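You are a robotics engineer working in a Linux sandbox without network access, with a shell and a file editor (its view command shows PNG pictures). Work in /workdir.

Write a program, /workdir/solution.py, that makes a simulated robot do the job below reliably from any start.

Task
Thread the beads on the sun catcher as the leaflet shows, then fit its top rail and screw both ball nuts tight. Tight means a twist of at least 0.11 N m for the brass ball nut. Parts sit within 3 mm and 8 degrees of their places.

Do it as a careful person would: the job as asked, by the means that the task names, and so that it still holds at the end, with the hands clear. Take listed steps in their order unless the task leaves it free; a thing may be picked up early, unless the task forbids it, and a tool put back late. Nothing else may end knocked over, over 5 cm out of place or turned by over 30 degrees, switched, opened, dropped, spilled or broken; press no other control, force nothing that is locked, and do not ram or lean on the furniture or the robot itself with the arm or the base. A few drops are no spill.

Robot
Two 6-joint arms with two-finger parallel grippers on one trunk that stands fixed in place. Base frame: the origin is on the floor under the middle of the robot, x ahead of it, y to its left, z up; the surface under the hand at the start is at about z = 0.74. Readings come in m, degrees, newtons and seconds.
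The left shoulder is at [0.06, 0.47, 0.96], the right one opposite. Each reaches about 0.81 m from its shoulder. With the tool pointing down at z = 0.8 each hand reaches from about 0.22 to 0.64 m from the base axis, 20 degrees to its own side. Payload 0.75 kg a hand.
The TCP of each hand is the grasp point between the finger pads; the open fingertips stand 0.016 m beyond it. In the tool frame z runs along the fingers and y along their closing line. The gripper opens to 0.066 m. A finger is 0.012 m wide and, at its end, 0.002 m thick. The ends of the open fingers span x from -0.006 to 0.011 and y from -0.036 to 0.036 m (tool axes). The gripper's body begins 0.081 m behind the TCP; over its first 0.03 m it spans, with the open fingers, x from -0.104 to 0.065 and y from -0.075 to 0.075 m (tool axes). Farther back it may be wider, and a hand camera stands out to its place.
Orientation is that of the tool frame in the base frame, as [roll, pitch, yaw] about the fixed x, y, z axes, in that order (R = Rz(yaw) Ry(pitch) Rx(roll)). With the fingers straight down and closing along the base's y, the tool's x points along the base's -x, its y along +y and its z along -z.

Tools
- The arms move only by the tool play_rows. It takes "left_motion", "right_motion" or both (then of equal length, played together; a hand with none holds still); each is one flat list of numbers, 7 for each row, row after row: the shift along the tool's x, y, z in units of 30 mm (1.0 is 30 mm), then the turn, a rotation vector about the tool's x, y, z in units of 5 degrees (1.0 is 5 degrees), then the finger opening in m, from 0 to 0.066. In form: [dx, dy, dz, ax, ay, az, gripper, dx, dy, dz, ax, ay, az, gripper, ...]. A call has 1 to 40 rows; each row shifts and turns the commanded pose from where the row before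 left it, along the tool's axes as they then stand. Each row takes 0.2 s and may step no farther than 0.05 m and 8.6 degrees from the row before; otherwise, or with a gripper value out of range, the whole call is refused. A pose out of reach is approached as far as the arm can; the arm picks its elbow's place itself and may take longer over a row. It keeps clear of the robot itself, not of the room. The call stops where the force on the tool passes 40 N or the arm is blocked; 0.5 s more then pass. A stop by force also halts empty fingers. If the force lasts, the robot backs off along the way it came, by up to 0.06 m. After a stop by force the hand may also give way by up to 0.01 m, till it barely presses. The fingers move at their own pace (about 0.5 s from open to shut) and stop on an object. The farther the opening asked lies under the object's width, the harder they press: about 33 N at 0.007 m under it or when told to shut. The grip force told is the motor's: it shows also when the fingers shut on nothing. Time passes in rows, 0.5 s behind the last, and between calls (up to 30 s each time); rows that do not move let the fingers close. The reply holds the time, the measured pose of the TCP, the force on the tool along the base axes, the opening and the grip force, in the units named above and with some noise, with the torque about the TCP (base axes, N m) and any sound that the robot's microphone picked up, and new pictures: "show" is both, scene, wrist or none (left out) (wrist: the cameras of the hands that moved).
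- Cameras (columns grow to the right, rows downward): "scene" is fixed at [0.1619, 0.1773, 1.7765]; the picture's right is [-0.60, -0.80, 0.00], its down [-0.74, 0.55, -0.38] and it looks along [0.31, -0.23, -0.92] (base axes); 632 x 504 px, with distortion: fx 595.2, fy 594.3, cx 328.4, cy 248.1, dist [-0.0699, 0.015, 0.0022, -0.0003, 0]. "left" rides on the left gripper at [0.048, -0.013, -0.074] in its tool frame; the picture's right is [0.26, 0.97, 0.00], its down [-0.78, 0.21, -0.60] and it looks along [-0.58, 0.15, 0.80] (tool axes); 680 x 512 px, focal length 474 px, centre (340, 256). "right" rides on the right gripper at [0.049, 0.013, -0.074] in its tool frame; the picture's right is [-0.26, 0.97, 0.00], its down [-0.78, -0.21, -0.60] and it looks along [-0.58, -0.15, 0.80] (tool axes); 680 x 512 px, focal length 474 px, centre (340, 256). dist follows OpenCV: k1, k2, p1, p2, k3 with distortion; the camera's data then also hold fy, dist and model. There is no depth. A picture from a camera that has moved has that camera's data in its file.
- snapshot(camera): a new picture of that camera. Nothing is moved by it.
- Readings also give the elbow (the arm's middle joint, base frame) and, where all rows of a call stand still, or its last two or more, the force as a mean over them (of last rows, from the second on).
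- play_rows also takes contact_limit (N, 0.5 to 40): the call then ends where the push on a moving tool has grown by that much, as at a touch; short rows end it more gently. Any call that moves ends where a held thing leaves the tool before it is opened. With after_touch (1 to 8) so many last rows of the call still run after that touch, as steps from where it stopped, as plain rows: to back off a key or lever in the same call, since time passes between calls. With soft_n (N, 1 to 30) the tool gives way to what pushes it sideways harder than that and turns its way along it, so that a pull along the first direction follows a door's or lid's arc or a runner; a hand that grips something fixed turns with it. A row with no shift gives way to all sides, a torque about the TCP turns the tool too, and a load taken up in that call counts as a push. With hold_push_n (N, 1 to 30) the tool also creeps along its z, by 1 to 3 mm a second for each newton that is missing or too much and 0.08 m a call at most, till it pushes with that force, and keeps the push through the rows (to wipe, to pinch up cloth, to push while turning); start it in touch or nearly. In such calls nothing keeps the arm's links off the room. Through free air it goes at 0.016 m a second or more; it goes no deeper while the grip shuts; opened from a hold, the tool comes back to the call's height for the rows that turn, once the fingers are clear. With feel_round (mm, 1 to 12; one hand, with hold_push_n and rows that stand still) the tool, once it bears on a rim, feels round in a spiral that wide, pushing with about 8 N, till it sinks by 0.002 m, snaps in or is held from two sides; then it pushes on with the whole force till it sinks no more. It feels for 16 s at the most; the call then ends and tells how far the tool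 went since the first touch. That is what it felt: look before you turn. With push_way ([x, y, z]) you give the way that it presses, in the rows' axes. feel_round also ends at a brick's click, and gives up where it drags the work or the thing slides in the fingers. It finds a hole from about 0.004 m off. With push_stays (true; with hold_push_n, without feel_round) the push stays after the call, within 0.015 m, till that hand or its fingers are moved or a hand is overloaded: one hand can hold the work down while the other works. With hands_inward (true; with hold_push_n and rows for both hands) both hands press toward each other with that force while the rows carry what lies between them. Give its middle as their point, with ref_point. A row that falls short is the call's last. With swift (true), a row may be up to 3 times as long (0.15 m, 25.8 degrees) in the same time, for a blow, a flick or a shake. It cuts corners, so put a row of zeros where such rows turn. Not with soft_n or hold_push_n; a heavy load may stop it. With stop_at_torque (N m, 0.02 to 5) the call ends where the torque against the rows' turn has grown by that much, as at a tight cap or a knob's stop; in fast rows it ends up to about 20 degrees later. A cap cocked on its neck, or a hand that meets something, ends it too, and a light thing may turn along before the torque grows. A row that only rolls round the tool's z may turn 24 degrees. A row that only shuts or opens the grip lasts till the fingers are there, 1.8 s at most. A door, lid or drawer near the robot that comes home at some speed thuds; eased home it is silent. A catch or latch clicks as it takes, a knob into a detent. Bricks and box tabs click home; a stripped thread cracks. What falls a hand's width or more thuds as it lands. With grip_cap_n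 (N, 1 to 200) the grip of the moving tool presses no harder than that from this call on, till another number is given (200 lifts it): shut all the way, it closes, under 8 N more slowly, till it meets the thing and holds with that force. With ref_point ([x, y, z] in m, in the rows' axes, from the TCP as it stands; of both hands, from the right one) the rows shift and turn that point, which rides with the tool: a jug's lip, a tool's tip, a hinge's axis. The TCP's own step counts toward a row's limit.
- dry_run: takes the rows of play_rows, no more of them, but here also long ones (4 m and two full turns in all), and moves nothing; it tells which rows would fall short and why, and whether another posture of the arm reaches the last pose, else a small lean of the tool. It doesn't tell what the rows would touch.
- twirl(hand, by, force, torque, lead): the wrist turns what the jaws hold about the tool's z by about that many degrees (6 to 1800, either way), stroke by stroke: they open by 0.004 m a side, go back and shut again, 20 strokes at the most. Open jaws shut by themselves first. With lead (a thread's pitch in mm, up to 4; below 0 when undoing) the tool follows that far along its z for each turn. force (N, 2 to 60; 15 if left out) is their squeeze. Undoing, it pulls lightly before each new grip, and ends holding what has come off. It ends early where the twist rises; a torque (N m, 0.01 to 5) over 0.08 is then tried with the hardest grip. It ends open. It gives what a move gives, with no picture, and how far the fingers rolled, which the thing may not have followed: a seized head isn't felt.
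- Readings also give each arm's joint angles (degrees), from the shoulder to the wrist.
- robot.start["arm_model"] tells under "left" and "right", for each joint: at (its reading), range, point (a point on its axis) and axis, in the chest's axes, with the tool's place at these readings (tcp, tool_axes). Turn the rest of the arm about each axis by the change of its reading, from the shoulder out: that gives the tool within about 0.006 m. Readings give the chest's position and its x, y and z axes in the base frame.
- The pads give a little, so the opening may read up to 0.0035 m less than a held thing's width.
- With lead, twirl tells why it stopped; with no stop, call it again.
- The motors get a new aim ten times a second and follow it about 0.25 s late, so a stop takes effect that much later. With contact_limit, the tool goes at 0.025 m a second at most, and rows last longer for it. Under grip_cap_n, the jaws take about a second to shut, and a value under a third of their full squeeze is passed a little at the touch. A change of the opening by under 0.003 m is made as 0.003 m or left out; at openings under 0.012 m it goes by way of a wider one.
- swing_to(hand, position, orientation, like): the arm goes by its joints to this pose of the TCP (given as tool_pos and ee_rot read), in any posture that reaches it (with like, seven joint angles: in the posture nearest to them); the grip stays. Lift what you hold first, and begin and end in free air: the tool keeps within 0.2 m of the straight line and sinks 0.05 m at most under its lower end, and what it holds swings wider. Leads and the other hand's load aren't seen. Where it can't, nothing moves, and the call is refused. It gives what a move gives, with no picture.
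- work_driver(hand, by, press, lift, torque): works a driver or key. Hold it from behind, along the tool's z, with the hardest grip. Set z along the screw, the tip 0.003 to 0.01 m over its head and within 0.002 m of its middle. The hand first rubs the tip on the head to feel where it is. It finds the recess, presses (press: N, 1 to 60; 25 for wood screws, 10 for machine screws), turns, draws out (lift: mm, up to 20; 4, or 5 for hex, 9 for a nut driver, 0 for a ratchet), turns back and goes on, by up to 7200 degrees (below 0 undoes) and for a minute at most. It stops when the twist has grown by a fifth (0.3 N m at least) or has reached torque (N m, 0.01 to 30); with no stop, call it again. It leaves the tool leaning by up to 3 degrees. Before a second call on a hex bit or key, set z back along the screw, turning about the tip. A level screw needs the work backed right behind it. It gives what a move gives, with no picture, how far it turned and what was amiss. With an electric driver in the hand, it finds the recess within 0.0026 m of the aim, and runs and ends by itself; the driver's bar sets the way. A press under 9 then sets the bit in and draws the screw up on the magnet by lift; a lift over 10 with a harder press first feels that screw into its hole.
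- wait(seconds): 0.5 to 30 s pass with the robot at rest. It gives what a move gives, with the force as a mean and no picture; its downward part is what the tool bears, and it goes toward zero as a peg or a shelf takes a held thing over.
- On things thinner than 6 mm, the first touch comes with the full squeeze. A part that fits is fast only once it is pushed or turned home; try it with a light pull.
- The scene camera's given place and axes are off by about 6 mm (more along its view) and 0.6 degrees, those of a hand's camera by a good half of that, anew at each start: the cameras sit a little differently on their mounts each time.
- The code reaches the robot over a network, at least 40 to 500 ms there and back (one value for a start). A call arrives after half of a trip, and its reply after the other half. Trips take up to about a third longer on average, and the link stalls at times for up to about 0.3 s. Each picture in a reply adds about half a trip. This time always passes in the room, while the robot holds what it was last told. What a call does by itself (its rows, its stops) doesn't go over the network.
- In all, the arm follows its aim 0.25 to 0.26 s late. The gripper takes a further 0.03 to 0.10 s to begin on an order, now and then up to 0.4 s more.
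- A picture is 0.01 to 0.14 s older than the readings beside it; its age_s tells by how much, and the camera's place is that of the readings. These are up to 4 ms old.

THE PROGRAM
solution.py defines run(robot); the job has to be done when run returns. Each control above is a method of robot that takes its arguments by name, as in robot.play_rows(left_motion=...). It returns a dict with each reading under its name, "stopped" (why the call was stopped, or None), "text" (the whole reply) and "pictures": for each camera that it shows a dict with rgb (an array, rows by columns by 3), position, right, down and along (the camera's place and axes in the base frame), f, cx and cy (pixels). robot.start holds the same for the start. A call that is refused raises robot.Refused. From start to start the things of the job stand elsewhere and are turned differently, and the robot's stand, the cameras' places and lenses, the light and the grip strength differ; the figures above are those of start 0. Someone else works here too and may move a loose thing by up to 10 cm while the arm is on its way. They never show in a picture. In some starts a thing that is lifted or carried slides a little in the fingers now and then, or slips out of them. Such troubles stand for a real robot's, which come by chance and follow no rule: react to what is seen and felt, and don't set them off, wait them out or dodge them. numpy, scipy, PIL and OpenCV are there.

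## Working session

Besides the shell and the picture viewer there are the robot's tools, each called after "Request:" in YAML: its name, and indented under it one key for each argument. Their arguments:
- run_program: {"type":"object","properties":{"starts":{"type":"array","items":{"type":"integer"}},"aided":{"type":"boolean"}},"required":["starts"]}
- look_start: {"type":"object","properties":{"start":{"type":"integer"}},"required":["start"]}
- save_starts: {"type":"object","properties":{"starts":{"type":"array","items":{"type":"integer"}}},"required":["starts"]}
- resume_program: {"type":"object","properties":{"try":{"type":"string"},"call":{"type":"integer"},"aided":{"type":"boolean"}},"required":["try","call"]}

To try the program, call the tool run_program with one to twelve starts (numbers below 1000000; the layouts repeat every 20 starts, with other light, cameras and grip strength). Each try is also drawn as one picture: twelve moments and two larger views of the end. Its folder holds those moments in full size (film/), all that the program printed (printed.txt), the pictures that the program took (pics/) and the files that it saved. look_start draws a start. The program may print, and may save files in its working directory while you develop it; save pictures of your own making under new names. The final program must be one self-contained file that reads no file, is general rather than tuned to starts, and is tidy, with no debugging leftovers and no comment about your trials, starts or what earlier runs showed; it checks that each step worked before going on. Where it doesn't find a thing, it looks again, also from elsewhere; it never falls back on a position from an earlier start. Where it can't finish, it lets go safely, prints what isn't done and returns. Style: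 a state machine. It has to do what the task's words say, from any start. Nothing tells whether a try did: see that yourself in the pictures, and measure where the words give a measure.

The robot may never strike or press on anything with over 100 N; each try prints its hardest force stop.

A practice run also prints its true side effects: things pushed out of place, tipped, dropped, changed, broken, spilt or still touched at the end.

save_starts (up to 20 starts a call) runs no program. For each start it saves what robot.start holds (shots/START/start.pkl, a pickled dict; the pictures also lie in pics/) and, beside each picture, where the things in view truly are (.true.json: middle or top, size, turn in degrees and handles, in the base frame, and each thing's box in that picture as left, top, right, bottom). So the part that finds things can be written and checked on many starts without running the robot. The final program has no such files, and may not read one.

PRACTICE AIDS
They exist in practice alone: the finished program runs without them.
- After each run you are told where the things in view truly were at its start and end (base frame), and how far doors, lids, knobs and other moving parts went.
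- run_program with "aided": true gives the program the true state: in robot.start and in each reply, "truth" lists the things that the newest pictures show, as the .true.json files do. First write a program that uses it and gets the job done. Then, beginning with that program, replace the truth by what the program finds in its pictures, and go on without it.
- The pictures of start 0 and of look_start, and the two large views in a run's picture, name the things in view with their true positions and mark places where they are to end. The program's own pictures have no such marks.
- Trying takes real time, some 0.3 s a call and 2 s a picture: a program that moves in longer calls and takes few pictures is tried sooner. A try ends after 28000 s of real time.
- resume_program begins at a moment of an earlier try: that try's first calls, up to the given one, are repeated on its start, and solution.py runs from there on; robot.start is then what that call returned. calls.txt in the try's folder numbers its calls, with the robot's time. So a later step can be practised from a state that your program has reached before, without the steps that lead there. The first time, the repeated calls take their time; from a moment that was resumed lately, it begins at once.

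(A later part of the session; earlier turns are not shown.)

```bash
cd /workdir && cat src/h_worker.py
```

```text
# ------------------------------------------------------------------ skills

# Where each camera is aimed to see its side of the table: x, y and the tool's tilt.
SURVEY = {"left": ((0.28, 0.32, -20), (0.42, 0.32, -10), (0.56, 0.28, -5), (0.55, 0.1, -5), (0.4, 0.1, -10),
                   (0.27, 0.04, -15)),
          "right": ((0.28, -0.46, -20), (0.42, -0.46, -10), (0.56, -0.44, -5), (0.55, -0.25, -5), (0.4, -0.25, -10),
                    (0.27, -0.2, -15))}
DRIFT = 0.4 * MM  # Going down, the tool drifts away from its shoulder by about this much.


class Worker:
    """Looking, taking and putting down. The pose of the held part is told in its tool's axes."""

    def __init__(self, robot):
        self.link = Link(robot)
        self.left, self.right = self.arms = [Arm(self.link, side) for side in ("left", "right")]
        self.calibration = Calibration(self.arms)
        self.room = Room(self.calibration)
        self.planner = Planner(self.room, self.arms)
        self.arm, self.held, self.origin = self.left, None, None

    def use(self, arm):
        """Makes an arm the working one, after parking the other."""
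        if arm is not self.arm:
            self.park()
        self.arm = arm
        return arm

    def travel(self, *poses, **options):
        """Goes over the frame's top to the first pose, then on through the others."""
        detour = [self.arm.above(pose) for pose in (self.arm.tool, poses[0]) if pose.p[2] < SAFE - 5 * MM]
        self.arm.go(*detour, *poses, **options)

    def park(self):
        if length(self.arm.tool.p - self.arm.home.p) > 0.03:
            self.travel(self.arm.home, rest=0)

    def look_at(self, point, twist=0, tilt=0, distance=0.3):
        """A picture of a point, from the nearest pose to the wished one that the arm can take."""
        arm = self.arm
        wishes = [(abs(dt) / 10 + abs(dd) / 0.04 + abs(twist) * (1 - share) / 15,
                   twist * share, tilt + dt, distance + dd)
                  for share in (1, 0.6, 0.3, 0) for dt in range(-30, 41, 5) for dd in np.arange(0, 0.25, 0.02)]
        for _, turned, tilted, away in sorted(wishes):
            pose = arm.aimed_at(point, arm.bearing(point) + turned, tilted, away)
            if pose.p[2] > SAFE - 5 * MM and tilted < 40 and arm.ease(pose) > 3:
                self.travel(pose, rest=2, show="wrist", grip=None if self.held else arm.WIDE)
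                return arm.look()
        raise Trouble(f"the {arm.side} camera can't be aimed at {point.round(2)}")

    def search_fingers(self):
        """Two pictures in which the fingertips were found, each at another opening."""
        arm, views = self.arm, []
        for opening, twist in ((0.05, 0), (0.025, 0), (0.04, 35), (0.03, -35), (0.045, -70)):
            arm.swing_to(Pose(arm.home.p, turn_z(twist) @ arm.home.R))
            arm.set_grip(opening, show="wrist")
            view = arm.look()
            views += [view] * self.calibration.see_fingers(view)
            if len(views) == 2:
                return views
        raise Trouble(f"the {arm.side} camera doesn't show the fingers")

    def search_frame(self, moved):
        for aside, twist in (((0, 0), 0), ((-0.06, 0), 25), ((0.06, 0), -25), ((0, 0.1), 0), ((0, -0.1), 0)):
            view = self.look_at(self.room.frame.p + [*aside, 0.04], twist, 5, 0.38)
            if self.calibration.find_frame(view, moved):
                return view
        raise Trouble("the frame isn't to be seen")

    def circle_frame(self, stations):
        """Looks at the frame from some (twist, tilt, distance); returns the pictures that showed it."""
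        views = (self.look_at(self.room.frame.p + UP * 0.07, *station) for station in stations)
        return [view for view in views if self.calibration.see_frame(view, (16, 10, 6, 4, 2.5, 2.5))]

    def carry_frame(self, goal, grip, lift):
        """Carries the frame by its middle rod to a new place."""
        arm, sighting = self.arm, Sighting(self.room)
        self.travel(arm.behind(grip.at(sighting.point(0, ROD_HOLD))), grip=grip.opening, rest=2, show="wrist")
        if not sighting.update(arm.look()):
            raise Trouble("the frame isn't where it was")
        arm.go(grip.at(sighting.point(0, ROD_HOLD + 40)), rest=0)
        for _ in range(3):
            arm.hover(grip.at(sighting.point(0, ROD_HOLD + 20)).p, 1.0 * MM)
            if not sighting.update(arm.look()):
                raise Trouble("the frame isn't where it was")
            if length((arm.tool.out(grip.hold) - sighting.point(0, ROD_HOLD))[:2]) < 1.5 * MM:
                break
        arm.sink(grip.at(sighting.point(0, ROD_HOLD)).p[2])
        start, taken = sighting.pose, arm.tool
        note("rod at", taken.into(sighting.point(0, ROD_HOLD)) / MM)  # DEV
        arm.set_grip(0.0, rest=5)
        arm.strain_to(taken.p[2] + lift)
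        note("lifted", (arm.tool.p - taken.p) / MM, arm.opening)  # DEV
        for pose in frame_path(start, goal):
            aim = (pose @ start.inverse() @ taken).shifted(UP * lift)
            if arm.opening < 1.5 * MM or arm.move(aim.shifted(arm.aim.p - arm.tool.p), step=0.008, rest=0):
                break
            note("carried", (arm.tool.p - aim.p) / MM, arm.opening / MM)  # DEV
        if arm.opening > 1.5 * MM:
            arm.strain_to(taken.p[2] + MM)
            arm.shift(-UP * 6 * MM, step=0.003)
        note("set down", (arm.tool.p - aim.p + UP * lift) / MM, (arm.aim.p - arm.tool.p) / MM, arm.opening / MM)  # DEV
        self.calibration.put_frame(arm.tool @ taken.inverse() @ start, 5, 6)
        self.let_go(27 * MM)
        arm.shift(UP * 0.03, step=0.012)

    @contextmanager
    def trying(self, pose):
        """Marks a tool pose as one to avoid if the work at it fails."""
        try:
            yield
        except Trouble:
            self.arm.snags.append(pose)
            raise

    def inspect(self, part, grip):
        """Finds a loose part from behind the pose that would take it."""
        if grip:
            self.travel(self.arm.behind(grip.at(part.pose.p)), grip=max(grip.opening, 0.045), rest=2, show="wrist")
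        view = self.arm.look() if grip else self.look_at(part.pose.p, distance=0.22)
        floor = self.room.floor(part.pose.p)
        self.room.hide_frame(view, floor <= FELT)
        if not part.locate(view, floor):
            self.room.loose.remove(part)
            raise Trouble(f"the {part} isn't where it was")
        self.room.loose = [other for other in self.room.loose
                           if other is part or length(other.pose.p - part.pose.p) > 15 * MM]

    def faces(self, part, grip):
        """Whether the hand stands behind the pose that would take a part."""
        return self.arm.aim.is_near(self.arm.behind(grip.at(part.pose.p)), 0.02, 7)

    def reach_round(self, part, grip):
        """Brings the open fingers down around a loose part."""
        arm, floor = self.arm, self.room.floor(part.pose.p)
        if not self.faces(part, grip):
            self.inspect(part, grip)
        over = UP * (part.pose.out(part.points)[:, 2].max() - part.pose.p[2] + 10 * MM)
        arm.go(grip.at(part.pose.p + over + UP * 0.02), grip=grip.opening, rest=0)
        for _ in range(3):
            if arm.hover(grip.at(part.pose.p + over).p, 1.3 * MM):
                raise Trouble(f"something is in the way of the {part}")
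            if not part.track(arm.look(), floor):
                raise Trouble(f"the {part} isn't where it was")
            miss = (arm.tool.out(grip.hold) - part.pose.p) @ turn_z(grip.azimuth)
            if abs(miss[0]) < 2 * MM and abs(miss[1]) < 1.5 * MM:
                break
        arm.sink(grip.at(part.pose.p).p[2])
        left = arm.tool.p[2] - grip.at(part.pose.p).p[2]
        note("grasp", str(part), grip[:3], "at", arm.tool.into(part.pose.p) / MM, "left", left / MM)  # DEV
        if left > 15 * MM - grip.hold[2]:
            raise Trouble(f"the fingers don't get down around the {part}")

    def take(self, part, grip):
        """Takes a loose part, and finds how it lies in the fingers."""
        arm = self.arm
        self.reach_round(part, grip)
        in_hand = arm.tool.inverse() @ part.pose
        if part.kind == "rail":
            in_hand = Pose(in_hand.p, swing(in_hand.R[:, 1], [0, np.sign(in_hand.R[1, 1]), 0]) @ in_hand.R)
        arm.set_grip(0.0, rest=5, grip_cap_n=200)
        if part.kind == "rail" and abs(arm.opening / MM - RAIL[2]) < 4.5:
            self.tip_over(part)
            raise Trouble("the rail stood on its edge")
        self.room.loose.remove(part)
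        self.origin = part.pose.p, grip.axes
        self.held, part.pose = part, Pose(in_hand.p * [1, 0, 1], in_hand.R)
        if arm.shift(UP * 0.035, step=0.012, rest=1, show="wrist"):
            raise Trouble(f"the {part} didn't come up")
        self.check_grip()
        self.see_held(arm.look(), 2.0)

    def tip_over(self, rail):
        """Pushes the rail, which stands on its edge between the fingers, over to the side with more room."""
        arm, balls = self.arm, self.room.balls(rail)
        arm.set_grip(0.03)
        lowest = arm.tool.out(finger_shape(arm.opening)[0].points)[:, 2].min()
        arm.strain_to(arm.tool.p[2] - lowest + self.room.floor(rail.pose.p) + 15 * MM)
        ways = [arm.tool.R[:, 1] * [1, 1, 0] * side * 0.026 for side in (1, -1)]
        note("tip", arm.tool.out(finger_shape(arm.opening)[0].points)[:, 2].min() / MM, [clearance(arm.tool.shifted(way), 0.03, balls) for way in ways])  # DEV
        arm.shift(max(ways, key=lambda way: clearance(arm.tool.shifted(way), 0.03, balls)), step=0.003, rest=2)

    def check_grip(self):
        if self.arm.opening < self.held.width - 7 * MM:
            raise Trouble(f"the {self.held} isn't in the fingers")

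    def see_held(self, view, play=1.0):
        """Finds the held part's pose in the fingers; returns whether it showed.

        It counts as having slid only if that fits clearly better.
        """
        part, before = self.held, view.tool @ self.held.pose
        turns = np.array([0.4, 1.0, 0.4] if part.kind == "rail" else [1.5, 2.0, 1.5]) * play
        shifts = np.array([0.3, 0.15, 0.4]) * play
        fit, merit = part.fit(view, before, spread(turns, shifts, view.tool.R), (6, 4, 2.5, 2.5))
        guesses = [np.zeros(6)]
        if min(support(fit) + 0.1, support(fit, part.holes, 1) if fit.expected[part.holes].sum() > 8 else 1) < 0.75:
            guesses += [np.r_[roll, pitch, 0, 0, 0, 0] for roll in (0, -8, 8) for pitch in (0, -8, 8, -18, 18)][1:]
            guesses += [np.r_[0, pitch, 0, x, 0, z]
                        for pitch in (0, -12, 12) for x in (-3, 0, 3) for z in (-3, 0, 3) if x or z]
        slid, more = part.best_fit(view, [view.tool @ part.pose.nudged(guess) for guess in guesses],
                                   spread(2.5 * turns, (1.5, 0.25, 1.5), view.tool.R))
        note("held", str(part), round(view.opening / MM, 1), part.pose.step_to(view.tool.inverse() @ fit.pose), view.tool.into(fit.pose.p) / MM, fit.found, fit.expected, len(guesses), round(more - merit), *(["SLID", part.pose.step_to(view.tool.inverse() @ slid.pose), slid.found] if more > merit + 0.3 * fit.expected.sum() else []), pose=fit.pose, slid=slid.pose, kind=part.kind)  # DEV
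        if more > merit + 0.3 * fit.expected.sum():
            ray = unit(before.p - view.camera.p)
            farther = (slid.pose.p - before.p) @ ray
            fit = slid._replace(pose=slid.pose.shifted(-ray * farther * (part.kind != "rail" and farther < 2.5 * MM)))
        if support(fit, least=40) < 0.3:
            return False
        part.pose = view.tool.inverse() @ fit.pose
        view.block(fit.pose.out(part.points), 3)
        return True

    def watch_held(self, play=1.0):
        """A picture in which the held part has been found."""
        view = self.arm.look()
        self.check_grip()
        if not self.see_held(view, play):
            raise Trouble(f"the {self.held} isn't to be seen in the fingers")
        return view

    def sight(self, sighting, loose=0.0):
        """Finds both the held part and the frame in one picture; returns whether the frame was found."""
        return sighting.update(self.watch_held(1 + loose), loose)

    def put_down(self, spot, axes):
        """Sets the held part down at a spot with the tool at these axes."""
        arm, part, floor = self.arm, self.held, self.room.floor(spot)

        def tool_pose():
            return Pose(part.resting(spot, axes @ part.pose.R, floor).p - axes @ part.pose.p, axes)

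        self.travel(tool_pose().shifted(UP * 0.04), tool_pose().shifted(UP * 0.015), rest=1, show="wrist")
        self.check_grip()
        self.see_held(arm.look())
        arm.sink(tool_pose().p[2] - 1.5 * MM, 5 * MM, 2.5)
        note("put", str(part), "left", (arm.tool.p - tool_pose().p)[2] / MM, "lean", angle_between(arm.tool.R @ part.pose.axis, UP))  # DEV
        part.pose = arm.tool @ part.pose
        self.let_go(13 * MM)
        self.room.loose.append(part)
        arm.shift(UP * 0.02 - arm.tool.axis * 0.01, -arm.tool.axis * 0.03, rest=1)

    def let_go(self, spare):
        self.arm.set_grip(min(self.arm.opening + spare, Arm.WIDE), rest=4)
        self.held = None


class Sighting:
    """The frame's pose as one arm sees it from close by, which is truer for that arm than the calibration's."""

    def __init__(self, room):
        self.room, self.pose = room, room.frame
        self.covariance = spread((0.25, 0.25, 0.8), (2.0, 2.0, 0.7))

    def update(self, view, loose=0.0):
        """Fits what a picture shows of the frame; returns whether it is there. loose (mm) allows for a push."""
        def fit_from(play, reaches, along=0.0):
            covariance = self.covariance + spread((0.08 + 0.2 * loose, 0.08 + 0.2 * loose, 0.08 + 0.4 * play),
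                                                  (0.25 + play, 0.25 + play, 0.25 + 0.3 * loose))
            start = self.pose.shifted(self.pose.R[:, 0] * along * MM)
            return fit_shape(view, self.room.calibration.shape, self.pose, covariance, reaches, start, 3.0), covariance

        brass = slice(1, None)
        fit, covariance = fit_from(loose, (14, 8, 5, 3, 2.5))
        if fit.expected.sum() < 15:
            return True
        if support(fit) < 0.5 or (fit.expected[brass].sum() > 15 and support(fit, brass) < 0.45):
            others = [fit_from(loose + 4, (30, 20, 14, 8, 5, 3, 2.5))]
            others += [fit_from(loose + 4, (10, 6, 4, 2.5), along) for along in (3, -3, 6, -6, 10, -10)]
            other = max(others, key=lambda pair: support(pair[0]) + support(pair[0], brass))
            note("frame doubt", fit.found[:8], other[0].found[:8], other[0].expected[:8], self.pose.step_to(other[0].pose))  # DEV
            better = support(fit) < 0.5 or support(other[0], brass) > support(fit, brass) + 0.25
            if better and support(other[0]) > 0.5:
                fit, covariance = other
        note("frame", self.room.frame.step_to(fit.pose), fit.found[:8], fit.expected[:8], pose=fit.pose, shape=[tuple(s) for s in self.room.calibration.shape])  # DEV
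        if support(fit) < 0.5:
            return False
        self.pose, self.covariance = fit.pose, np.linalg.inv(np.linalg.inv(covariance) + fit.info)
        return True

    def point(self, x, z):
        return self.pose.out([x * MM, 0, z * MM])


class Insertion:
    """Brings the hole of the held bead or nut onto the rod or stud at x. Places on the frame are in mm."""

    def __init__(self, worker, x, axes):
        self.worker, self.arm, self.part, self.x, self.axes = worker, worker.arm, worker.held, x, axes
        self.top, self.height = (STUD_TOP, NUT) if self.part.kind == "nut" else (ROD_TOP, BEAD)
        self.sighting = Sighting(worker.room)

    @property
    def mouth(self):
        """The lower end of the hole, in the tool's axes."""
        return self.part.pose.out([0, 0, -self.height / 2 * MM])

    @property
    def lean(self):
        return angle_between(self.arm.tool.R @ self.part.pose.axis, UP)

    def miss(self):
        """Where the mouth is, from the tip, in mm."""
        return (self.arm.tool.out(self.mouth) - self.sighting.point(self.x, self.top)) / MM

    def tool_over(self, gap, aside=0.0):
        """The tool pose that holds the part upright with its mouth a gap above the tip."""
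        axes = swing(self.axes @ self.part.pose.axis, UP) @ self.axes
        if angle_between(axes[:, 2], self.axes[:, 2]) > (4 if self.part.kind == "nut" else 16):
            raise Trouble(f"the {self.part} has turned in the fingers")
        return Pose(self.sighting.point(self.x + aside, self.top + gap) - axes @ self.mouth, axes)

    def look_beside(self, side, go, loose=0.0):
        """Looks at the tip where the picture isn't hidden by the part or the fingers."""
        pose = self.tool_over(32)
        camera = pose @ self.arm.mount()
        ray, tip = camera.R @ [0.17 * side, -0.36, 1], self.sighting.point(self.x, self.top) - camera.p
        go(self.arm.reachable(pose.shifted(tip - ray * tip[2] / ray[2])), rest=3, show="wrist")
        if not self.worker.sight(self.sighting, loose):
            raise Trouble("the frame isn't where it was")

    def take_up(self, gap):
        """Lowers the part's known place along the camera's line of sight, where a touch showed a gap (mm) too much."""
        ray = unit(self.part.pose.p - self.arm.mount().p)
        self.part.pose = self.part.pose.shifted(ray * gap * MM / -(self.arm.tool.R @ ray)[2])

    def feel_rail(self):
        """Sets the nut on the rail for a moment, which tells how far it stands out of the fingers."""
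        arm, aside = self.arm, -22 * np.sign(self.x)
        arm.go(self.tool_over(22, aside), rest=0)
        arm.hover(self.tool_over(RAIL_TOP - self.top + 4, aside).p, 2 * MM)
        arm.sink(arm.tool.p[2] - (self.miss()[2] + self.top - RAIL_TOP + 4) * MM, 3 * MM)
        note("felt", self.miss()[2] + self.top - RAIL_TOP, arm.read("contact_force"))  # DEV
        self.take_up(np.clip(self.miss()[2] + self.top - RAIL_TOP, -3, 3))
        arm.shift(UP * 0.03, step=0.012)

    def slip_on(self, depth):
        """Lowers the part by depth (mm) over the tip, trying again where it lands on its rim."""
        arm = self.arm
        self.look_beside(-1, self.worker.travel)
        self.look_beside(1, arm.go)
        if self.part.kind == "nut":
            self.feel_rail()
        arm.go(self.tool_over(22), rest=0)
        for attempt in range(12):
            drift = turn_z(arm.bearing(arm.tool.p))[:, 0] * DRIFT
            if arm.hover(self.sighting.point(self.x, self.top + 5) - arm.tool.R @ self.mouth - drift, 0.65 * MM):
                self.take_up(np.clip(self.miss()[2] - 0.3, 0, 3))
            elif self.worker.sight(self.sighting):
                note("over", self.miss() @ turn_z(arm.bearing(arm.tool.p)), "lean", self.lean)  # DEV
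                if self.lean > 3:
                    arm.shift(UP * 0.02)
                    arm.go(self.tool_over(22), rest=0)
                    continue
                if length((self.miss() + drift / MM)[:2]) > 0.9:
                    continue
                if self.lower(depth):
                    return
            arm.shift(UP * 0.03, step=0.012)
            self.look_beside((-1) ** attempt, arm.go, 1.5)
            arm.go(self.tool_over(22), rest=0)
        raise Trouble(f"the {self.part} doesn't go on")

    def lower(self, depth):
        """Goes down onto the tip; returns whether the tip has entered the hole."""
        arm = self.arm
        touched = arm.sink(arm.tool.p[2] - (self.miss()[2] + depth) * MM, 4 * MM)
        gap = self.miss()[2]
        note("touch", touched, self.miss() @ turn_z(arm.bearing(arm.tool.p)), arm.read("contact_force"))  # DEV
        self.worker.sight(self.sighting, 0.7)
        note("in", self.miss() @ turn_z(arm.bearing(arm.tool.p)), self.lean, arm.read("contact_force"))  # DEV
        if length(self.miss()[:2]) < 3 and self.miss()[2] < (-1.3 if self.part.kind == "nut" else -5.5):
            return True
        if touched:
            self.take_up(np.clip(gap - 0.3, 0, 2))
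        return False
```

```bash
cd /workdir && cat src/d_arm.py
```

```text
# -------------------------------------------------------------------- arms

class Link:
    """The robot and its newest reply."""

    def __init__(self, robot):
        self.robot, self.reply = robot, robot.start

    def call(self, control, **arguments):
        try:
            self.reply = getattr(self.robot, control)(**arguments)
        except self.robot.Refused as refusal:
            raise Trouble(f"{control} was refused: {refusal}") from refusal
        return self.reply


class Arm:
    """One arm, moved and read in true coordinates.

    errors holds what is amiss in the readings: six joint offsets,
    the shoulder's shift, and the camera's turn and shift on its mount.
    sag is how far the joints rest from the command; a stop takes that into the command.
    snags holds the tool poses at which something has just failed.
    """

    ERROR_SPREAD = np.array([1.0, 0.4, 0.4, 2.5, 2.5, 2.0, 6, 6, 3, 0.5, 0.5, 0.5, 4, 4, 4])
    LOW = np.array([-110, -35, 33, -120, 14, -171])
    HIGH = np.array([110, 68, 150, 120, 121, 171])
    SAG = np.array([0, 0.6, 0.3, 0, 0.1, 0])
    WIDE = 0.066
    REACH = 0.585
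    TOUCH = 4.5  # Going down through free air, the force that is read stays under this.

    def __init__(self, link, side):
        self.link, self.side = link, side
        start = link.reply
        self.linkage = Linkage(start["arm_model"][side], np.array(start["chest position"]))
        self.errors = np.zeros(15)
        self.command, self.grip = self.reading, self.WIDE
        self.sag, self.offsets, self.snags = 0.0, [], []
        place = self.linkage.shoulder * [1, 0.88, 1] + [0.27, 0, 0.05]
        self.home = Pose(place, pointing(self.bearing(place)))
        picture = start["pictures"][side]
        axes = Rotation.from_matrix(np.c_[picture["right"], picture["down"], picture["along"]]).as_matrix()
        self.given_mount = self.reading.inverse() @ Pose(np.array(picture["position"]), axes)

    def read(self, name):
        return self.link.reply[f"{self.side}_{name}"]

    @property
    def reading(self):
        return Pose(np.array(self.read("tool_pos")), Rotation.from_euler("xyz", self.read("ee_rot"), True).as_matrix())

    @property
    def joints(self):
        return self.linkage.inverse(self.reading)

    @property
    def opening(self):
        return self.read("opening")

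    @property
    def load(self):
        """The upward force on the tool."""
        return self.read("contact_force")[2]

    @property
    def torque(self):
        """The torque against a clockwise roll of the tool while it points down."""
        return self.read("moment")[2]

    @property
    def tool(self):
        return self.tool_at(self.joints)

    @property
    def aim(self):
        """Where the tool should come to rest, unloaded, under the present command."""
        return self.tool_at(self.linkage.inverse(self.command) + self.sag)

    def tool_at(self, joints):
        return self.linkage.forward(joints + self.errors[:6]).shifted(self.errors[6:9] * MM)

    def joints_for(self, pose):
        return self.linkage.inverse(pose.shifted(-self.errors[6:9] * MM)) - self.errors[:6]

    def mount(self):
        return self.given_mount.nudged(self.errors[9:])

    def ease(self, pose):
        """How many degrees the nearest joint keeps from its limit; below 0 out of reach."""
        q = self.joints_for(pose)
        return min(np.min(q - self.LOW), np.min(self.HIGH - q))

    def bearing(self, point):
        return heading(point - self.linkage.shoulder)

    def reachable(self, pose):
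        """A pose, drawn in a little where the arm wouldn't reach it."""
        wrist = pose.backed(Linkage.HAND).p - self.linkage.shoulder - self.errors[6:9] * MM
        excess = length(wrist[:2]) - np.sqrt(self.REACH ** 2 - wrist[2] ** 2)
        return pose.shifted(-unit(wrist * [1, 1, 0]) * np.clip(excess, 0, 0.05))

    def above(self, pose):
        return self.reachable(pose.shifted(UP * max(SAFE - pose.p[2], 0)))

    def behind(self, pose):
        """The pose from which to look at what the fingers would hold at a pose."""
        return self.reachable(pose.backed(0.055))

    def aimed_at(self, point, azimuth, tilt, distance):
        """The tool pose from which the camera has a point in the clear part of its picture."""
        axes, mount = pointing(azimuth, tilt), self.mount()
        return Pose(point - axes @ (mount.p + unit(np.array([-0.46, 0, 0.89])) * distance), axes)

    def way(self, a, b, step):
        """Joint angles along the straight way from pose a to pose b."""
        qa, qb = self.joints_for(a), self.joints_for(b)
        twist = turn_of(b.R @ a.R.T)
        by_joints = length(twist) > 25
        angle = max(length(twist), by_joints * np.max(abs(qb - qa)[3:]))
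        count = int(np.ceil(max(length(b.p - a.p) / step, angle / min(7.0, 700 * step), 1e-6)))
        way = []
        for share in np.arange(1, count + 1) / count:
            between = qa + (qb - qa) * share
            axes = self.tool_at(between).R if by_joints else turn(twist * share) @ a.R
            q = self.joints_for(Pose(a.p + (b.p - a.p) * share, axes))
            way.append(q if q[2] > min(qa[2], qb[2], 26) - 1 else between)
        return way

    def rows_to(self, command):
        """Rows from the commanded pose to a new one."""
        twist = turn_of(self.command.R.T @ command.R)
        shift = command.p - self.command.p
        count = int(max(length(shift) / 0.049, length(twist) / 8.5)) + 1
        rows = [[*(shift / count @ self.command.R @ turn(twist * k / count) / 0.03), *(twist / count / 5), self.grip]
                for k in range(count)]
        self.command = command
        return rows

    def still(self, count):
        return [[0.0] * 6 + [self.grip]] * count

    def play(self, rows, **options):
        """Plays rows; returns why they stopped short, or None."""
        for first in range(0, len(rows), 40):
            motion = [float(value) for row in rows[first:first + 40] for value in row]
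            try:
                reply = self.link.call("play_rows", **{f"{self.side}_motion": motion}, **options)
            except Trouble:
                self.command, self.sag = self.reading, 0.0
                raise
            short = any("out of reach" in name for name in reply)
            if reply["stopped"] or short:
                self.command, self.sag = self.reading, 0.0
                return reply["stopped"] or "out of reach"
        return None

    def move(self, *poses, step=0.035, rest=1, grip=None, **options):
        """Goes straight from pose to pose, to within some millimetres; returns why it stopped short, or None."""
        self.grip, self.offsets = self.grip if grip is None else grip, []
        here, rows = self.aim, []
        for pose in poses:
            for q in self.way(here, pose, step):
                rows += self.rows_to(self.linkage.forward(q - self.sag))
            here = pose
            rows += self.still(rest if pose is poses[-1] else 1)
        return self.play(rows, **options)

    def go(self, *poses, **options):
        """A move that has to run to its end."""
        stopped = self.move(*poses, **options)
        if stopped:
            raise Trouble(f"the {self.side} arm stopped: {stopped}")

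    def shift(self, *ways, step=0.02, rest=0, **options):
        """Shifts the commanded pose without turning it; returns why it stopped short, or None."""
        rows = []
        for way in ways:
            count = int(length(way) / step) + 1
            for _ in range(count):
                rows += self.rows_to(self.command.shifted(way / count))
            rows += self.still(rest if way is ways[-1] else 1)
        return self.play(rows, **options)

    def hover(self, point, tolerance):
        """Brings the TCP to a point, at most 3 mm lower or 1.3 mm higher; returns whether it met something.

        The joints stick and slip, so small corrections are no use. The arm comes down again
        and again by the same way, each time aimed off by the mean of its offsets so far.
        """
        axes = turn_z(self.bearing(point))
        for attempt in range(18):
            leeway = tolerance * (1 + attempt / 18)
            miss = (self.tool.p - point) @ axes
            if self.offsets and length(miss[:2]) < leeway and miss[2] > -3 * MM:
                if miss[2] < 1.3 * MM:
                    break
                turning, ways = False, [-UP * miss[2]]
            else:
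                turning = not self.offsets or bool(abs(miss[1]) > 0.7 * leeway)
                if self.offsets:
                    offset = np.mean([offset for offset, _ in self.offsets[-4:]], axis=0)
                    offset[1] = np.mean([offset[1] for offset, turned in self.offsets if turned][-4:])
                else:
                    offset = (self.tool.p - self.command.p) @ axes - [0, 0, 4 * MM]
                run_up = axes @ [0, 12 * MM * turning, 20 * MM]
                way = ((point + UP * 0.7 * MM - self.command.p) @ axes - offset) * [1, turning, 1]
                ways = [axes @ way + run_up, -run_up]
            stopped = self.shift(*ways, step=0.012)
            if stopped:
                raise Trouble(f"the {self.side} arm stopped: {stopped}")
            if self.load > self.TOUCH:
                note("hover touch", attempt, (self.tool.p - point) @ axes / MM, self.load)  # DEV
                return True
            self.offsets.append(((self.tool.p - self.command.p) @ axes, turning))
        note("hover", attempt, miss / MM)  # DEV
        return False

    def sink(self, z, step=8 * MM, press=3.2):
        """Goes straight down to a height, unless the force grows by press on the way; returns whether it did."""
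        limit, budget = max(self.load, 1.0) + press, self.tool.p[2] - z + 25 * MM
        while self.tool.p[2] > z + 0.8 * MM:
            way = np.clip(self.tool.p[2] - z + 0.5 * MM, 2 * MM, step)
            budget -= way
            if budget < 0 or self.shift(-UP * way, step=0.004) or self.load > limit:
                return True
        return False

    def strain_to(self, z):
        """Goes straight up or down to a height under a load, which the soft joints take up only bit by bit."""
        sense = np.sign(z - self.tool.p[2])
        for _ in range(16):
            way = (z - self.tool.p[2]) * sense
            if way < MM or self.shift(UP * sense * np.clip(way, 4 * MM, 12 * MM), step=0.004):
                break

    def twist(self, turns):
        """Turns the commanded pose about the TCP by a vector in the base's axes."""
        return self.play(self.rows_to(Pose(self.command.p, turn(turns) @ self.command.R)))

    @property
    def rolled(self):
        """The last joint's angle, counted as a nut is tightened."""
        return self.linkage.sense * self.joints[5]

    def roll(self, angle, step=22, rest=1, **options):
        """Rolls the tool about its own axis; returns why it stopped short, or None."""
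        count = int(abs(angle) / step) + 1
        self.command = Pose(self.command.p, self.command.R @ turn_z(angle))
        return self.play([[0.0] * 5 + [angle / count / 5, self.grip]] * count + self.still(rest), **options)

    def swing_to(self, pose):
        """Goes by the joints; afterwards the commanded pose is known exactly."""
        command = self.linkage.forward(self.joints_for(pose))
        angles = Rotation.from_matrix(command.R).as_euler("xyz", True)
        reply = self.link.call("swing_to", hand=self.side, position=command.p.tolist(), orientation=angles.tolist())
        self.command, self.sag = (self.reading, 0.0) if reply["stopped"] else (command, self.SAG)

    def set_grip(self, opening, rest=3, **options):
        self.grip = opening
        return self.play(self.still(rest), **options)

    def look(self):
        """The picture that came with the last move, or else a new one."""
        if self.side not in (self.link.reply.get("pictures") or {}):
            self.play(self.still(1), show="wrist")
        return View(self, self.link.reply["pictures"][self.side])


class Calibration:
    """A Kalman filter over both arms' errors and the frame's place (x, y in mm) and yaw."""

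    PER_PICTURE = spread(0.06, 0.2)
    FIRST_LOOK = (450.0, -70.0, 0.0)  # The search for the frame begins in the middle of the work area.

    def __init__(self, arms):
        self.arms = arms
        self.place, self.shape = np.array(self.FIRST_LOOK), FRAME
        self.reset()

    def reset(self):
        self.covariance = np.diag(np.r_[Arm.ERROR_SPREAD, Arm.ERROR_SPREAD, 200, 200, 30] ** 2)

    def refine(self, finger_views, frame_views):
        """Goes through all pictures once more, now from a nearly right state."""
        errors = np.concatenate([arm.errors / arm.ERROR_SPREAD ** 2 for arm in self.arms])
        self.reset()
        for view in finger_views:
            self.see_fingers(view)
        for view in frame_views:
            self.see_frame(view, (6, 4, 2.5, 2.5))
        self.shift(-self.covariance[:, :30] @ errors)

    @property
    def frame(self):
        return upright([*self.place[:2] * MM, TABLE], self.place[2])

    def put_frame(self, pose, shift, yaw):
        """Takes the frame to be at a new pose, known to so many mm and degrees."""
        self.place = np.r_[pose.p[:2] / MM, self.place[2] + wrap(heading(pose.R[:, 0]) - self.place[2], 180)]
        self.covariance[30:], self.covariance[:, 30:] = 0, 0
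        self.loosen_frame(shift, yaw)

    def loosen_frame(self, shift, yaw):
        self.covariance[30:, 30:] += np.diag(np.square([shift, shift, yaw]))

    def shift(self, change):
        for index, arm in enumerate(self.arms):
            arm.errors = arm.errors + change[15 * index:15 * index + 15]
        self.place = self.place + change[30:]

    def absorb(self, view, shape, pose_of, accept, reaches, start=None):
        """Fits a shape whose pose follows from the state, and updates the state if accept(fit)."""
        def seen():
            return (view.arm.tool_at(view.joints) @ view.arm.mount()).inverse() @ pose_of()

        view.locate()
        prior = view.camera @ seen()
        rates = np.zeros((6, 33))
        first = 15 * self.arms.index(view.arm)
        for index in [*range(first, first + 15), 30, 31, 32]:
            change = np.eye(33)[index] * 0.01
            self.shift(change)
            rates[:, index] = prior.step_to(view.camera @ seen()) / 0.01
            self.shift(-change)
        covariance = rates @ self.covariance @ rates.T + self.PER_PICTURE
        fit = fit_shape(view, shape, prior, covariance, reaches, start)
        if not accept(fit):
            return None
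        stiffness = np.linalg.inv(covariance)
        gain = self.covariance @ rates.T
        self.shift(gain @ stiffness @ prior.step_to(fit.pose))
        self.covariance -= gain @ (stiffness - stiffness @ np.linalg.solve(stiffness + fit.info, stiffness)) @ gain.T
        view.locate()
        return fit

    def see_fingers(self, view):
        """Ties the camera's mount to the fingertips; returns whether they were found."""
        shape = finger_shape(view.opening)
        view.locate()
        view.blocked[:] = 0
        edges = cv2.GaussianBlur(view.image, (0, 0), 2.5) @ np.float32(TONES["dark"])
        outline = outline_of(view, shape, view.tool, 6)
        shifts = np.array([(x, y, z) for x in range(-12, 13, 2) for y in range(-12, 13, 2) for z in range(-12, 13, 3)])
        shifts = shifts * MM @ view.camera.R.T
        pixels = view.project(view.tool.out(outline.points) + shifts[:, None])
        contrast = view.sample(edges, pixels - 4 * outline.normals) - view.sample(edges, pixels + 4 * outline.normals)
        start = view.tool.shifted(shifts[np.argmax(np.minimum(contrast, 50).sum(axis=1))])
        fit = self.absorb(view, shape, lambda: view.arm.tool_at(view.joints),
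                          lambda fit: min(support(fit, 0), support(fit, 1)) > 0.6, (10, 6, 4, 2.5, 2.5), start)
        return fit is not None

    def see_frame(self, view, reaches=(10, 6, 4, 2.5, 2.5), least=50, start=None):
        """Updates the state from the frame's picture; returns whether it was found."""
        def accept(fit):
            return support(fit, slice(1, None), least) > 0.55 and support(fit, least=least) > 0.55

        return self.absorb(view, self.shape, lambda: self.frame, accept, reaches, start) is not None

    def find_frame(self, view, moved):
        """Searches a whole picture for the frame, which has either moved or is where the other arm saw it."""
        place, covariance = self.place, self.covariance.copy()
        plan = Plan([view], TABLE + BASE[2] * MM, 5 * MM)
        boxes = plan.boxes(plan.walnut, np.array(BASE[:2]) * MM, np.arange(-90, 90, 4), 28 * MM, 5, 0.3)
        starts = [upright([*box.p[:2], TABLE], place[2] + wrap(heading(box.R[:, 0]) - place[2], 180)) for box in boxes]
        nearby = sorted(level_grid((-16, 17), (-16, 17), 0.0, 8).reshape(-1, 3), key=length)
        starts += [self.frame.nudged(np.r_[0, 0, yaw, shift]) for yaw in (0, -7, 7) for shift in nearby] * moved
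        for start in starts:
            if moved:
                self.put_frame(start, 30, 8)
            if self.see_frame(view, (24, 16, 12, 8, 6, 4, 2.5, 2.5), 80, start):
                return True
            self.place, self.covariance = place, covariance.copy()
        return False
```

```bash
cd /workdir && cat src/b_shapes.py src/e_parts.py; ls runs | tail -30
```

```text
# ------------------------------------------------------------------ shapes

# A convex piece of a thing. tone: the mix of R, G, B that is higher on it than around it.
# hides: it covers other outlines. trust: its outline counts only above this z.
# sight: it shows only while the z of the direction to the eye is between these.
# mark: it lies on another piece, which doesn't hide it.
Solid = namedtuple("Solid", "points tone hides trust sight mark", defaults=(True, -1.0, (-2, 2), False))

TONES = {"brass": (0.3, 0.7, -1.25), "walnut": (0.45, -1.1, 0.0), "dark": (-0.4, -0.4, -0.2),
         "light": (0.3, 0.7, -0.2),
         "blue": (-1.0, 0.0, 1.0), "green": (-1.0, 1.2, -0.2), "purple": (0.2, -1.2, 1.0),
         "red": (1.0, -1.15, 0.0), "orange": (1.0, -0.6, -0.6), "yellow": (0.5, 0.5, -1.2)}


def lathe(profile, x=0.0, count=32):
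    """Points of a body turned about z from (radius, z) pairs in mm."""
    a = np.arange(count) * 2 * np.pi / count
    return np.vstack([np.c_[x + r * np.cos(a), r * np.sin(a), np.full(count, z)] for r, z in profile]) * MM


def slab(size, middle_z, rounding):
    """Points of a box with rounded edges, from measures in mm."""
    a, e = np.meshgrid(*[np.linspace(0, np.pi / 2, 4)] * 2)
    corner = np.c_[(np.cos(e) * np.cos(a)).ravel(), (np.cos(e) * np.sin(a)).ravel(), np.sin(e).ravel()]
    corner = corner * rounding + np.array(size) / 2 - rounding
    signs = [(x, y, z) for x in (1, -1) for y in (1, -1) for z in (1, -1)]
    return (np.vstack([corner * s for s in signs]) + [0, 0, middle_z]) * MM


# The frame, in mm from the middle of its underside; x runs along its row of rods.
BASE = (220, 70, 22)
RODS, ROD_TOP = (-40, 0, 40), 132.2
POSTS, SHOULDER, STUD_TOP = (-88, 88), 124.7, 143.3
ROD_HOLD = ROD_TOP - 12  # The frame is carried by its middle rod at this height.


def stud_shape(x, foot, tone):
    return Solid(lathe([(2.8, foot), (2.8, STUD_TOP - 1.45), (1.73, STUD_TOP)], x), TONES[tone])


FRAME = ([Solid(slab(BASE, 11, 3.6), TONES["walnut"], False, 8 * MM)]
         + [Solid(lathe([(1.74, 22), (1.74, ROD_TOP - 2.2), (1.06, ROD_TOP)], x, 16), TONES["brass"]) for x in RODS]
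         + [Solid(lathe([(5.16, 22), (5.16, SHOULDER)], x), TONES["brass"]) for x in POSTS]
         + [stud_shape(x, SHOULDER, "brass") for x in POSTS])


def finger_shape(opening, back=-14.0):
    """Both fingers in the tool's axes, from their tips to z = back (mm)."""
    tip = np.array([[x, y, 15.8] for x in (-1.34, 8.65) for y in (-0.06, 1.52)])
    root = np.array([[x, y, -14.0] for x in (-11.0, 14.2) for y in (2.4, 15.9)])
    root = tip + (root - tip) * (15.8 - back) / 29.8
    points = np.vstack([tip, root]) * MM + [0, opening / 2, 0]
    return [Solid(points * [1, side, 1], TONES["dark"], True, -8 * MM) for side in (1, -1)]


def hole_marks(radius, z, tone, x=0.0):
    """A hole's mouth, facing up if z is positive. It is dark, but seen straight down its wall may mirror the floor."""
    tone, dark = np.array(tone), np.array(TONES["dark"])
    looks = [(0.7 * dark - 0.5 * tone, (0.25, 0.94), radius), (-tone if tone.any() else dark, (0.94, 2), radius + 0.12)]
    return [Solid(lathe([(r, z)], x, 24), tuple(look), False, sight=sorted(np.sign(z) * np.array(sight)), mark=True)
            for look, sight, r in looks]


def bead_shape(colour, profile):
    """A bead about its middle, from the profile of its upper half. A bicone's grazed faces only mirror the floor."""
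    tone, halves = TONES[colour], [lathe([(r, side * z) for r, z in profile], count=48) for side in (1, -1)]
    body = [Solid(np.vstack(halves), tone)]
    if profile is BICONE:
        pieces, sights = [body[0].points * [0.96, 0.96, 1], *halves], ((-0.5, 0.5), (0.5, 2), (-2, -0.5))
        body = [Solid(points, tone, False, sight=sight) for points, sight in zip(pieces, sights)]
    return body + hole_marks(2.56, 9.1, tone) + hole_marks(2.56, -9.1, tone)


def arc(radius, height, low, high, middle=0.0):
    """A profile along an ellipse about z = middle."""
    angles = np.linspace(np.arcsin((low - middle) / height), np.arcsin((high - middle) / height), 12)
    return [(radius * np.cos(a), middle + height * np.sin(a)) for a in angles]


# The loose parts about their middles. Beads and nuts have z along their holes, the rail has x along its length.
BALL = arc(10.6, 11.3, 0, 9.9)
BICONE = [(11.38, -0.8), (11.38, 0.8), (5.1, 9.9)]
BARREL = [(9.17 - 1.83 * (z / 9.9) ** 2, z) for z in np.linspace(0, 9.9, 6)]
RAIL = (204, 22, 10)
SHAPES = {"blue": bead_shape("blue", BALL), "yellow": bead_shape("yellow", BALL),
          "orange": bead_shape("orange", arc(12.67, 11.04, 0, 9.9)), "red": bead_shape("red", BARREL),
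          "green": bead_shape("green", BICONE), "purple": bead_shape("purple", BICONE),
          "nut": [Solid(lathe(arc(9.1, 9.11, -2, 12.6, 3.5), count=48), TONES["brass"]),
                  Solid(lathe([(7.6, -12.65), (8.2, -12.05), (8.2, 0)], count=48), TONES["brass"]),
                  *hole_marks(3.14, -12.15, TONES["brass"])],
          "rail": [Solid(slab(RAIL, 0, 1.5), TONES["walnut"], True, -3 * MM)]
          + [mark for x in POSTS + RODS for mark in hole_marks(3.47 if x in POSTS else 2.76, 5, (0, 0, 0), x)]}

# The leaflet's stages. Each step puts a part's middle at x and z of the frame, in mm.
# A nut is first started on its stud; "twist" then runs it down and tightens it.
Step = namedtuple("Step", "kind x z")
BEAD, NUT = 19.8, 25.3
RAIL_TOP = SHOULDER + RAIL[2]
STAGES = ([[Step(colour, x, BASE[2] + BEAD * (layer + 0.5)) for x, colour in zip(RODS, colours)]
           for layer, colours in enumerate(PATTERN)]
          + [[Step("rail", 0, RAIL_TOP - RAIL[2] / 2)],
             [Step("nut", x, STUD_TOP - 3 + NUT / 2) for x in POSTS],
             [Step("twist", x, RAIL_TOP + NUT / 2) for x in POSTS]])


# ------------------------------------------------------------------- parts

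def balls_along(a, b, radius):
    """Balls (x, y, z, radius) that cover a stick from a to b."""
    count = int(length(np.subtract(b, a)) / max(radius, 3 * MM)) + 2
    return np.c_[np.linspace(a, b, count), np.full(count, radius)]


def placed(balls, pose):
    return np.c_[pose.out(balls[:, :3]), balls[:, 3]]


def frame_balls(rods=RODS):
    sticks = ([((-99, y, 11), (99, y, 11), 13) for y in (-24, 0, 24)]
              + [((x, 0, 22), (x, 0, ROD_TOP - 2), 2) for x in rods]
              + [((x, 0, 22), (x, 0, STUD_TOP - 4), 5) for x in POSTS])
    return np.vstack([balls_along(np.array(a) * MM, np.array(b) * MM, r * MM) for a, b, r in sticks])


def best_of(fits):
    """The best of some (fit, merit) pairs."""
    return max(fits, key=lambda pair: pair[1])


class Part:
    """A bead, a nut or the rail."""

    def __init__(self, kind, pose):
        self.kind, self.pose, self.shape = kind, pose, SHAPES[kind]
        self.points = np.vstack([solid.points for solid in self.shape if not solid.mark])
        self.holes = np.array([solid.mark for solid in self.shape])
        self.width = 2 * self.points[:, 1].max()

    def __str__(self):
        return self.kind if self.kind in ("nut", "rail") else f"{self.kind} bead"

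    def width_across(self, azimuth):
        """Its width for fingers that close at right angles to an azimuth."""
        return np.ptp(self.points @ self.pose.R.T @ turn_z(azimuth)[:, 1])

    @property
    def balls(self):
        if self.kind == "rail":
            return np.vstack([balls_along([-0.097, y, 0], [0.097, y, 0], 5.5 * MM) for y in (-6 * MM, 6 * MM)])
        if self.kind == "nut":
            return np.array([[0, 0, 3.5, 9.1], [0, 0, -6, 9.1]]) * MM
        return np.array([[0, 0, 0, self.width / 2]])

    @property
    def cover(self):
        """The part where it is, as a coarse solid that only hides other outlines."""
        points = self.points if self.kind == "rail" else self.points[::5]
        return Solid(self.pose.out(points * 1.04), (0, 0, 0), trust=np.inf)

    @property
    def stands(self):
        return self.kind == "rail" or angle_between(self.pose.axis, UP) < 20

    def resting(self, point, axes, floor):
        """Its pose over a point when it rests on a floor with these axes."""
        return Pose(np.r_[point[:2], floor - np.min(self.points @ axes[2])], axes)

    def righted(self, pose):
        """The same pose, told with z upward where the part is alike both ways round."""
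        flip = pose.axis[2] < 0 and self.kind != "nut"
        return Pose(pose.p, pose.R * [1, -1, -1]) if flip else pose

    def fit(self, view, prior, covariance, reaches=(12, 7, 4, 2.5, 2.5)):
        """A fit of the part and its merit; a hole counts more, as it tells most about the axis.

        A small part that looks a little larger than expected is not taken to be nearer.
        """
        doubt = np.r_[0, 0, 0, prior.p - view.camera.p] / MM * (0.003 if self.kind == "rail" else 0.025)
        wider = covariance + np.outer(doubt, doubt)
        fit = fit_shape(view, self.shape, prior, wider, reaches, gap=3.0)
        pose = prior.nudged(covariance @ np.linalg.solve(wider, prior.step_to(fit.pose)))
        return fit._replace(pose=pose), (1.5 * fit.found - 0.5 * fit.expected) @ (1 + self.holes)

    def best_fit(self, view, guesses, covariance):
        return best_of(self.fit(view, guess, covariance) for guess in guesses)

    def centre_on_paint(self, view, floor):
        """The middle of the nearest patch of its colour, or its last place where glare leaves none."""
        x, y = self.pose.p[:2]
        plan = Plan([view], floor + 11 * MM, MM, (x - 0.035, x + 0.035), (y - 0.035, y + 0.035))
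        density = plan.density("gold" if self.kind in ("nut", "yellow") else self.kind)
        nearness = np.exp(-0.5 * (length(plan.grid - self.pose.p) / 0.02) ** 2)
        best = np.unravel_index(np.argmax(density * nearness), density.shape)
        return plan.grid[best] if density[best] > 0.2 else self.pose.p

    def locate(self, view, floor):
        """Finds the part near its last place, however it lies on the floor; returns whether it is there."""
        if self.kind == "rail":
            axes = turn_z(heading(self.pose.R[:, 0]))
            guesses = [self.resting(self.pose.p + axes @ [x * MM, y * MM, 0], axes, floor + z * MM)
                       for x in (-5, 0, 5) for y in (-4, 0, 4) for z in (0, 5, 10)]
            on_edge = axes @ turn([90, 0, 0])
            guesses += [self.resting(self.pose.p + axes[:, 1] * y * MM, on_edge, floor) for y in range(-8, 9, 4)]
            self.pose = self.best_fit(view, guesses, spread((2, 3, 3), (4, 4, 3), axes))[0].pose
            return self.track(view, floor)
        middle = self.centre_on_paint(view, floor)
        leans, yaws = ((93, 166), range(0, 360, 20)) if self.kind == "nut" else ((56, 90, 124), range(0, 180, 30))
        lies = [np.eye(3), turn_y(180), self.pose.R] + [turn_z(yaw) @ turn_y(lean) for lean in leans for yaw in yaws]
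        guesses = [self.resting(middle, axes, floor) for axes in lies]
        ring = [turn_z(yaw) @ [MM, 0, 0] for yaw in range(0, 360, 60)]
        likely = [self.resting(self.pose.p, self.pose.R, floor)] + [guesses[0].shifted(3 * way) for way in ring]
        fits = [self.fit(view, guess, spread(10, (4, 4, 1))) for guess in guesses + likely]
        if support(best_of(fits)[0]) < 0.6:
            fits += [self.fit(view, guess.shifted(6 * way), spread(10, (4, 4, 1))) for guess in guesses for way in ring]
        least = best_of(fits)[1] - 20
        self.pose = best_of(self.settle(view, fit.pose, floor) for fit, merit in fits if merit > least)[0].pose
        return self.track(view, floor)

    def settle(self, view, pose, floor):
        """A fit and its merit from the nearest pose in which the part can rest on the floor.

        A rail that is well off the floor lies across something, and is left there.
        """
        axes, turns = pose.R, 6
        if angle_between(self.righted(pose).axis, UP) < 14:
            axes, turns = turn_z(heading(axes[:, 0])), (0.3, 0.3, 2)
        rest = self.resting(pose.p, axes, floor)
        if self.kind == "rail" and not pose.is_near(rest, 4.5 * MM, 3):
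            rest, turns = pose, 1
        return self.fit(view, rest, spread(turns, (2, 2, 0.7)), (8, 5, 3, 2.5))

    def track(self, view, floor):
        """Refines the pose of a part on the floor; returns whether it is still there."""
        fit, _ = self.settle(view, self.pose, floor)
        self.pose = self.righted(fit.pose)
        note("track", str(self), self.pose.p / MM, round(angle_between(self.pose.axis, UP)), fit.found, fit.expected, pose=self.pose, kind=self.kind)  # DEV
        return support(fit, least=60) > 0.35
032_start28
032_start29
032_start30
032_start31
033_start40
033_start41
033_start42
033_start43
033_start44
033_start45
033_start46
033_start47
033_start48
033_start49
033_start50
033_start51
034_start22
035_start22
036_start52
036_start53
036_start54
036_start55
036_start56
036_start57
036_start58
036_start59
036_start60
036_start61
036_start62
036_start63
```

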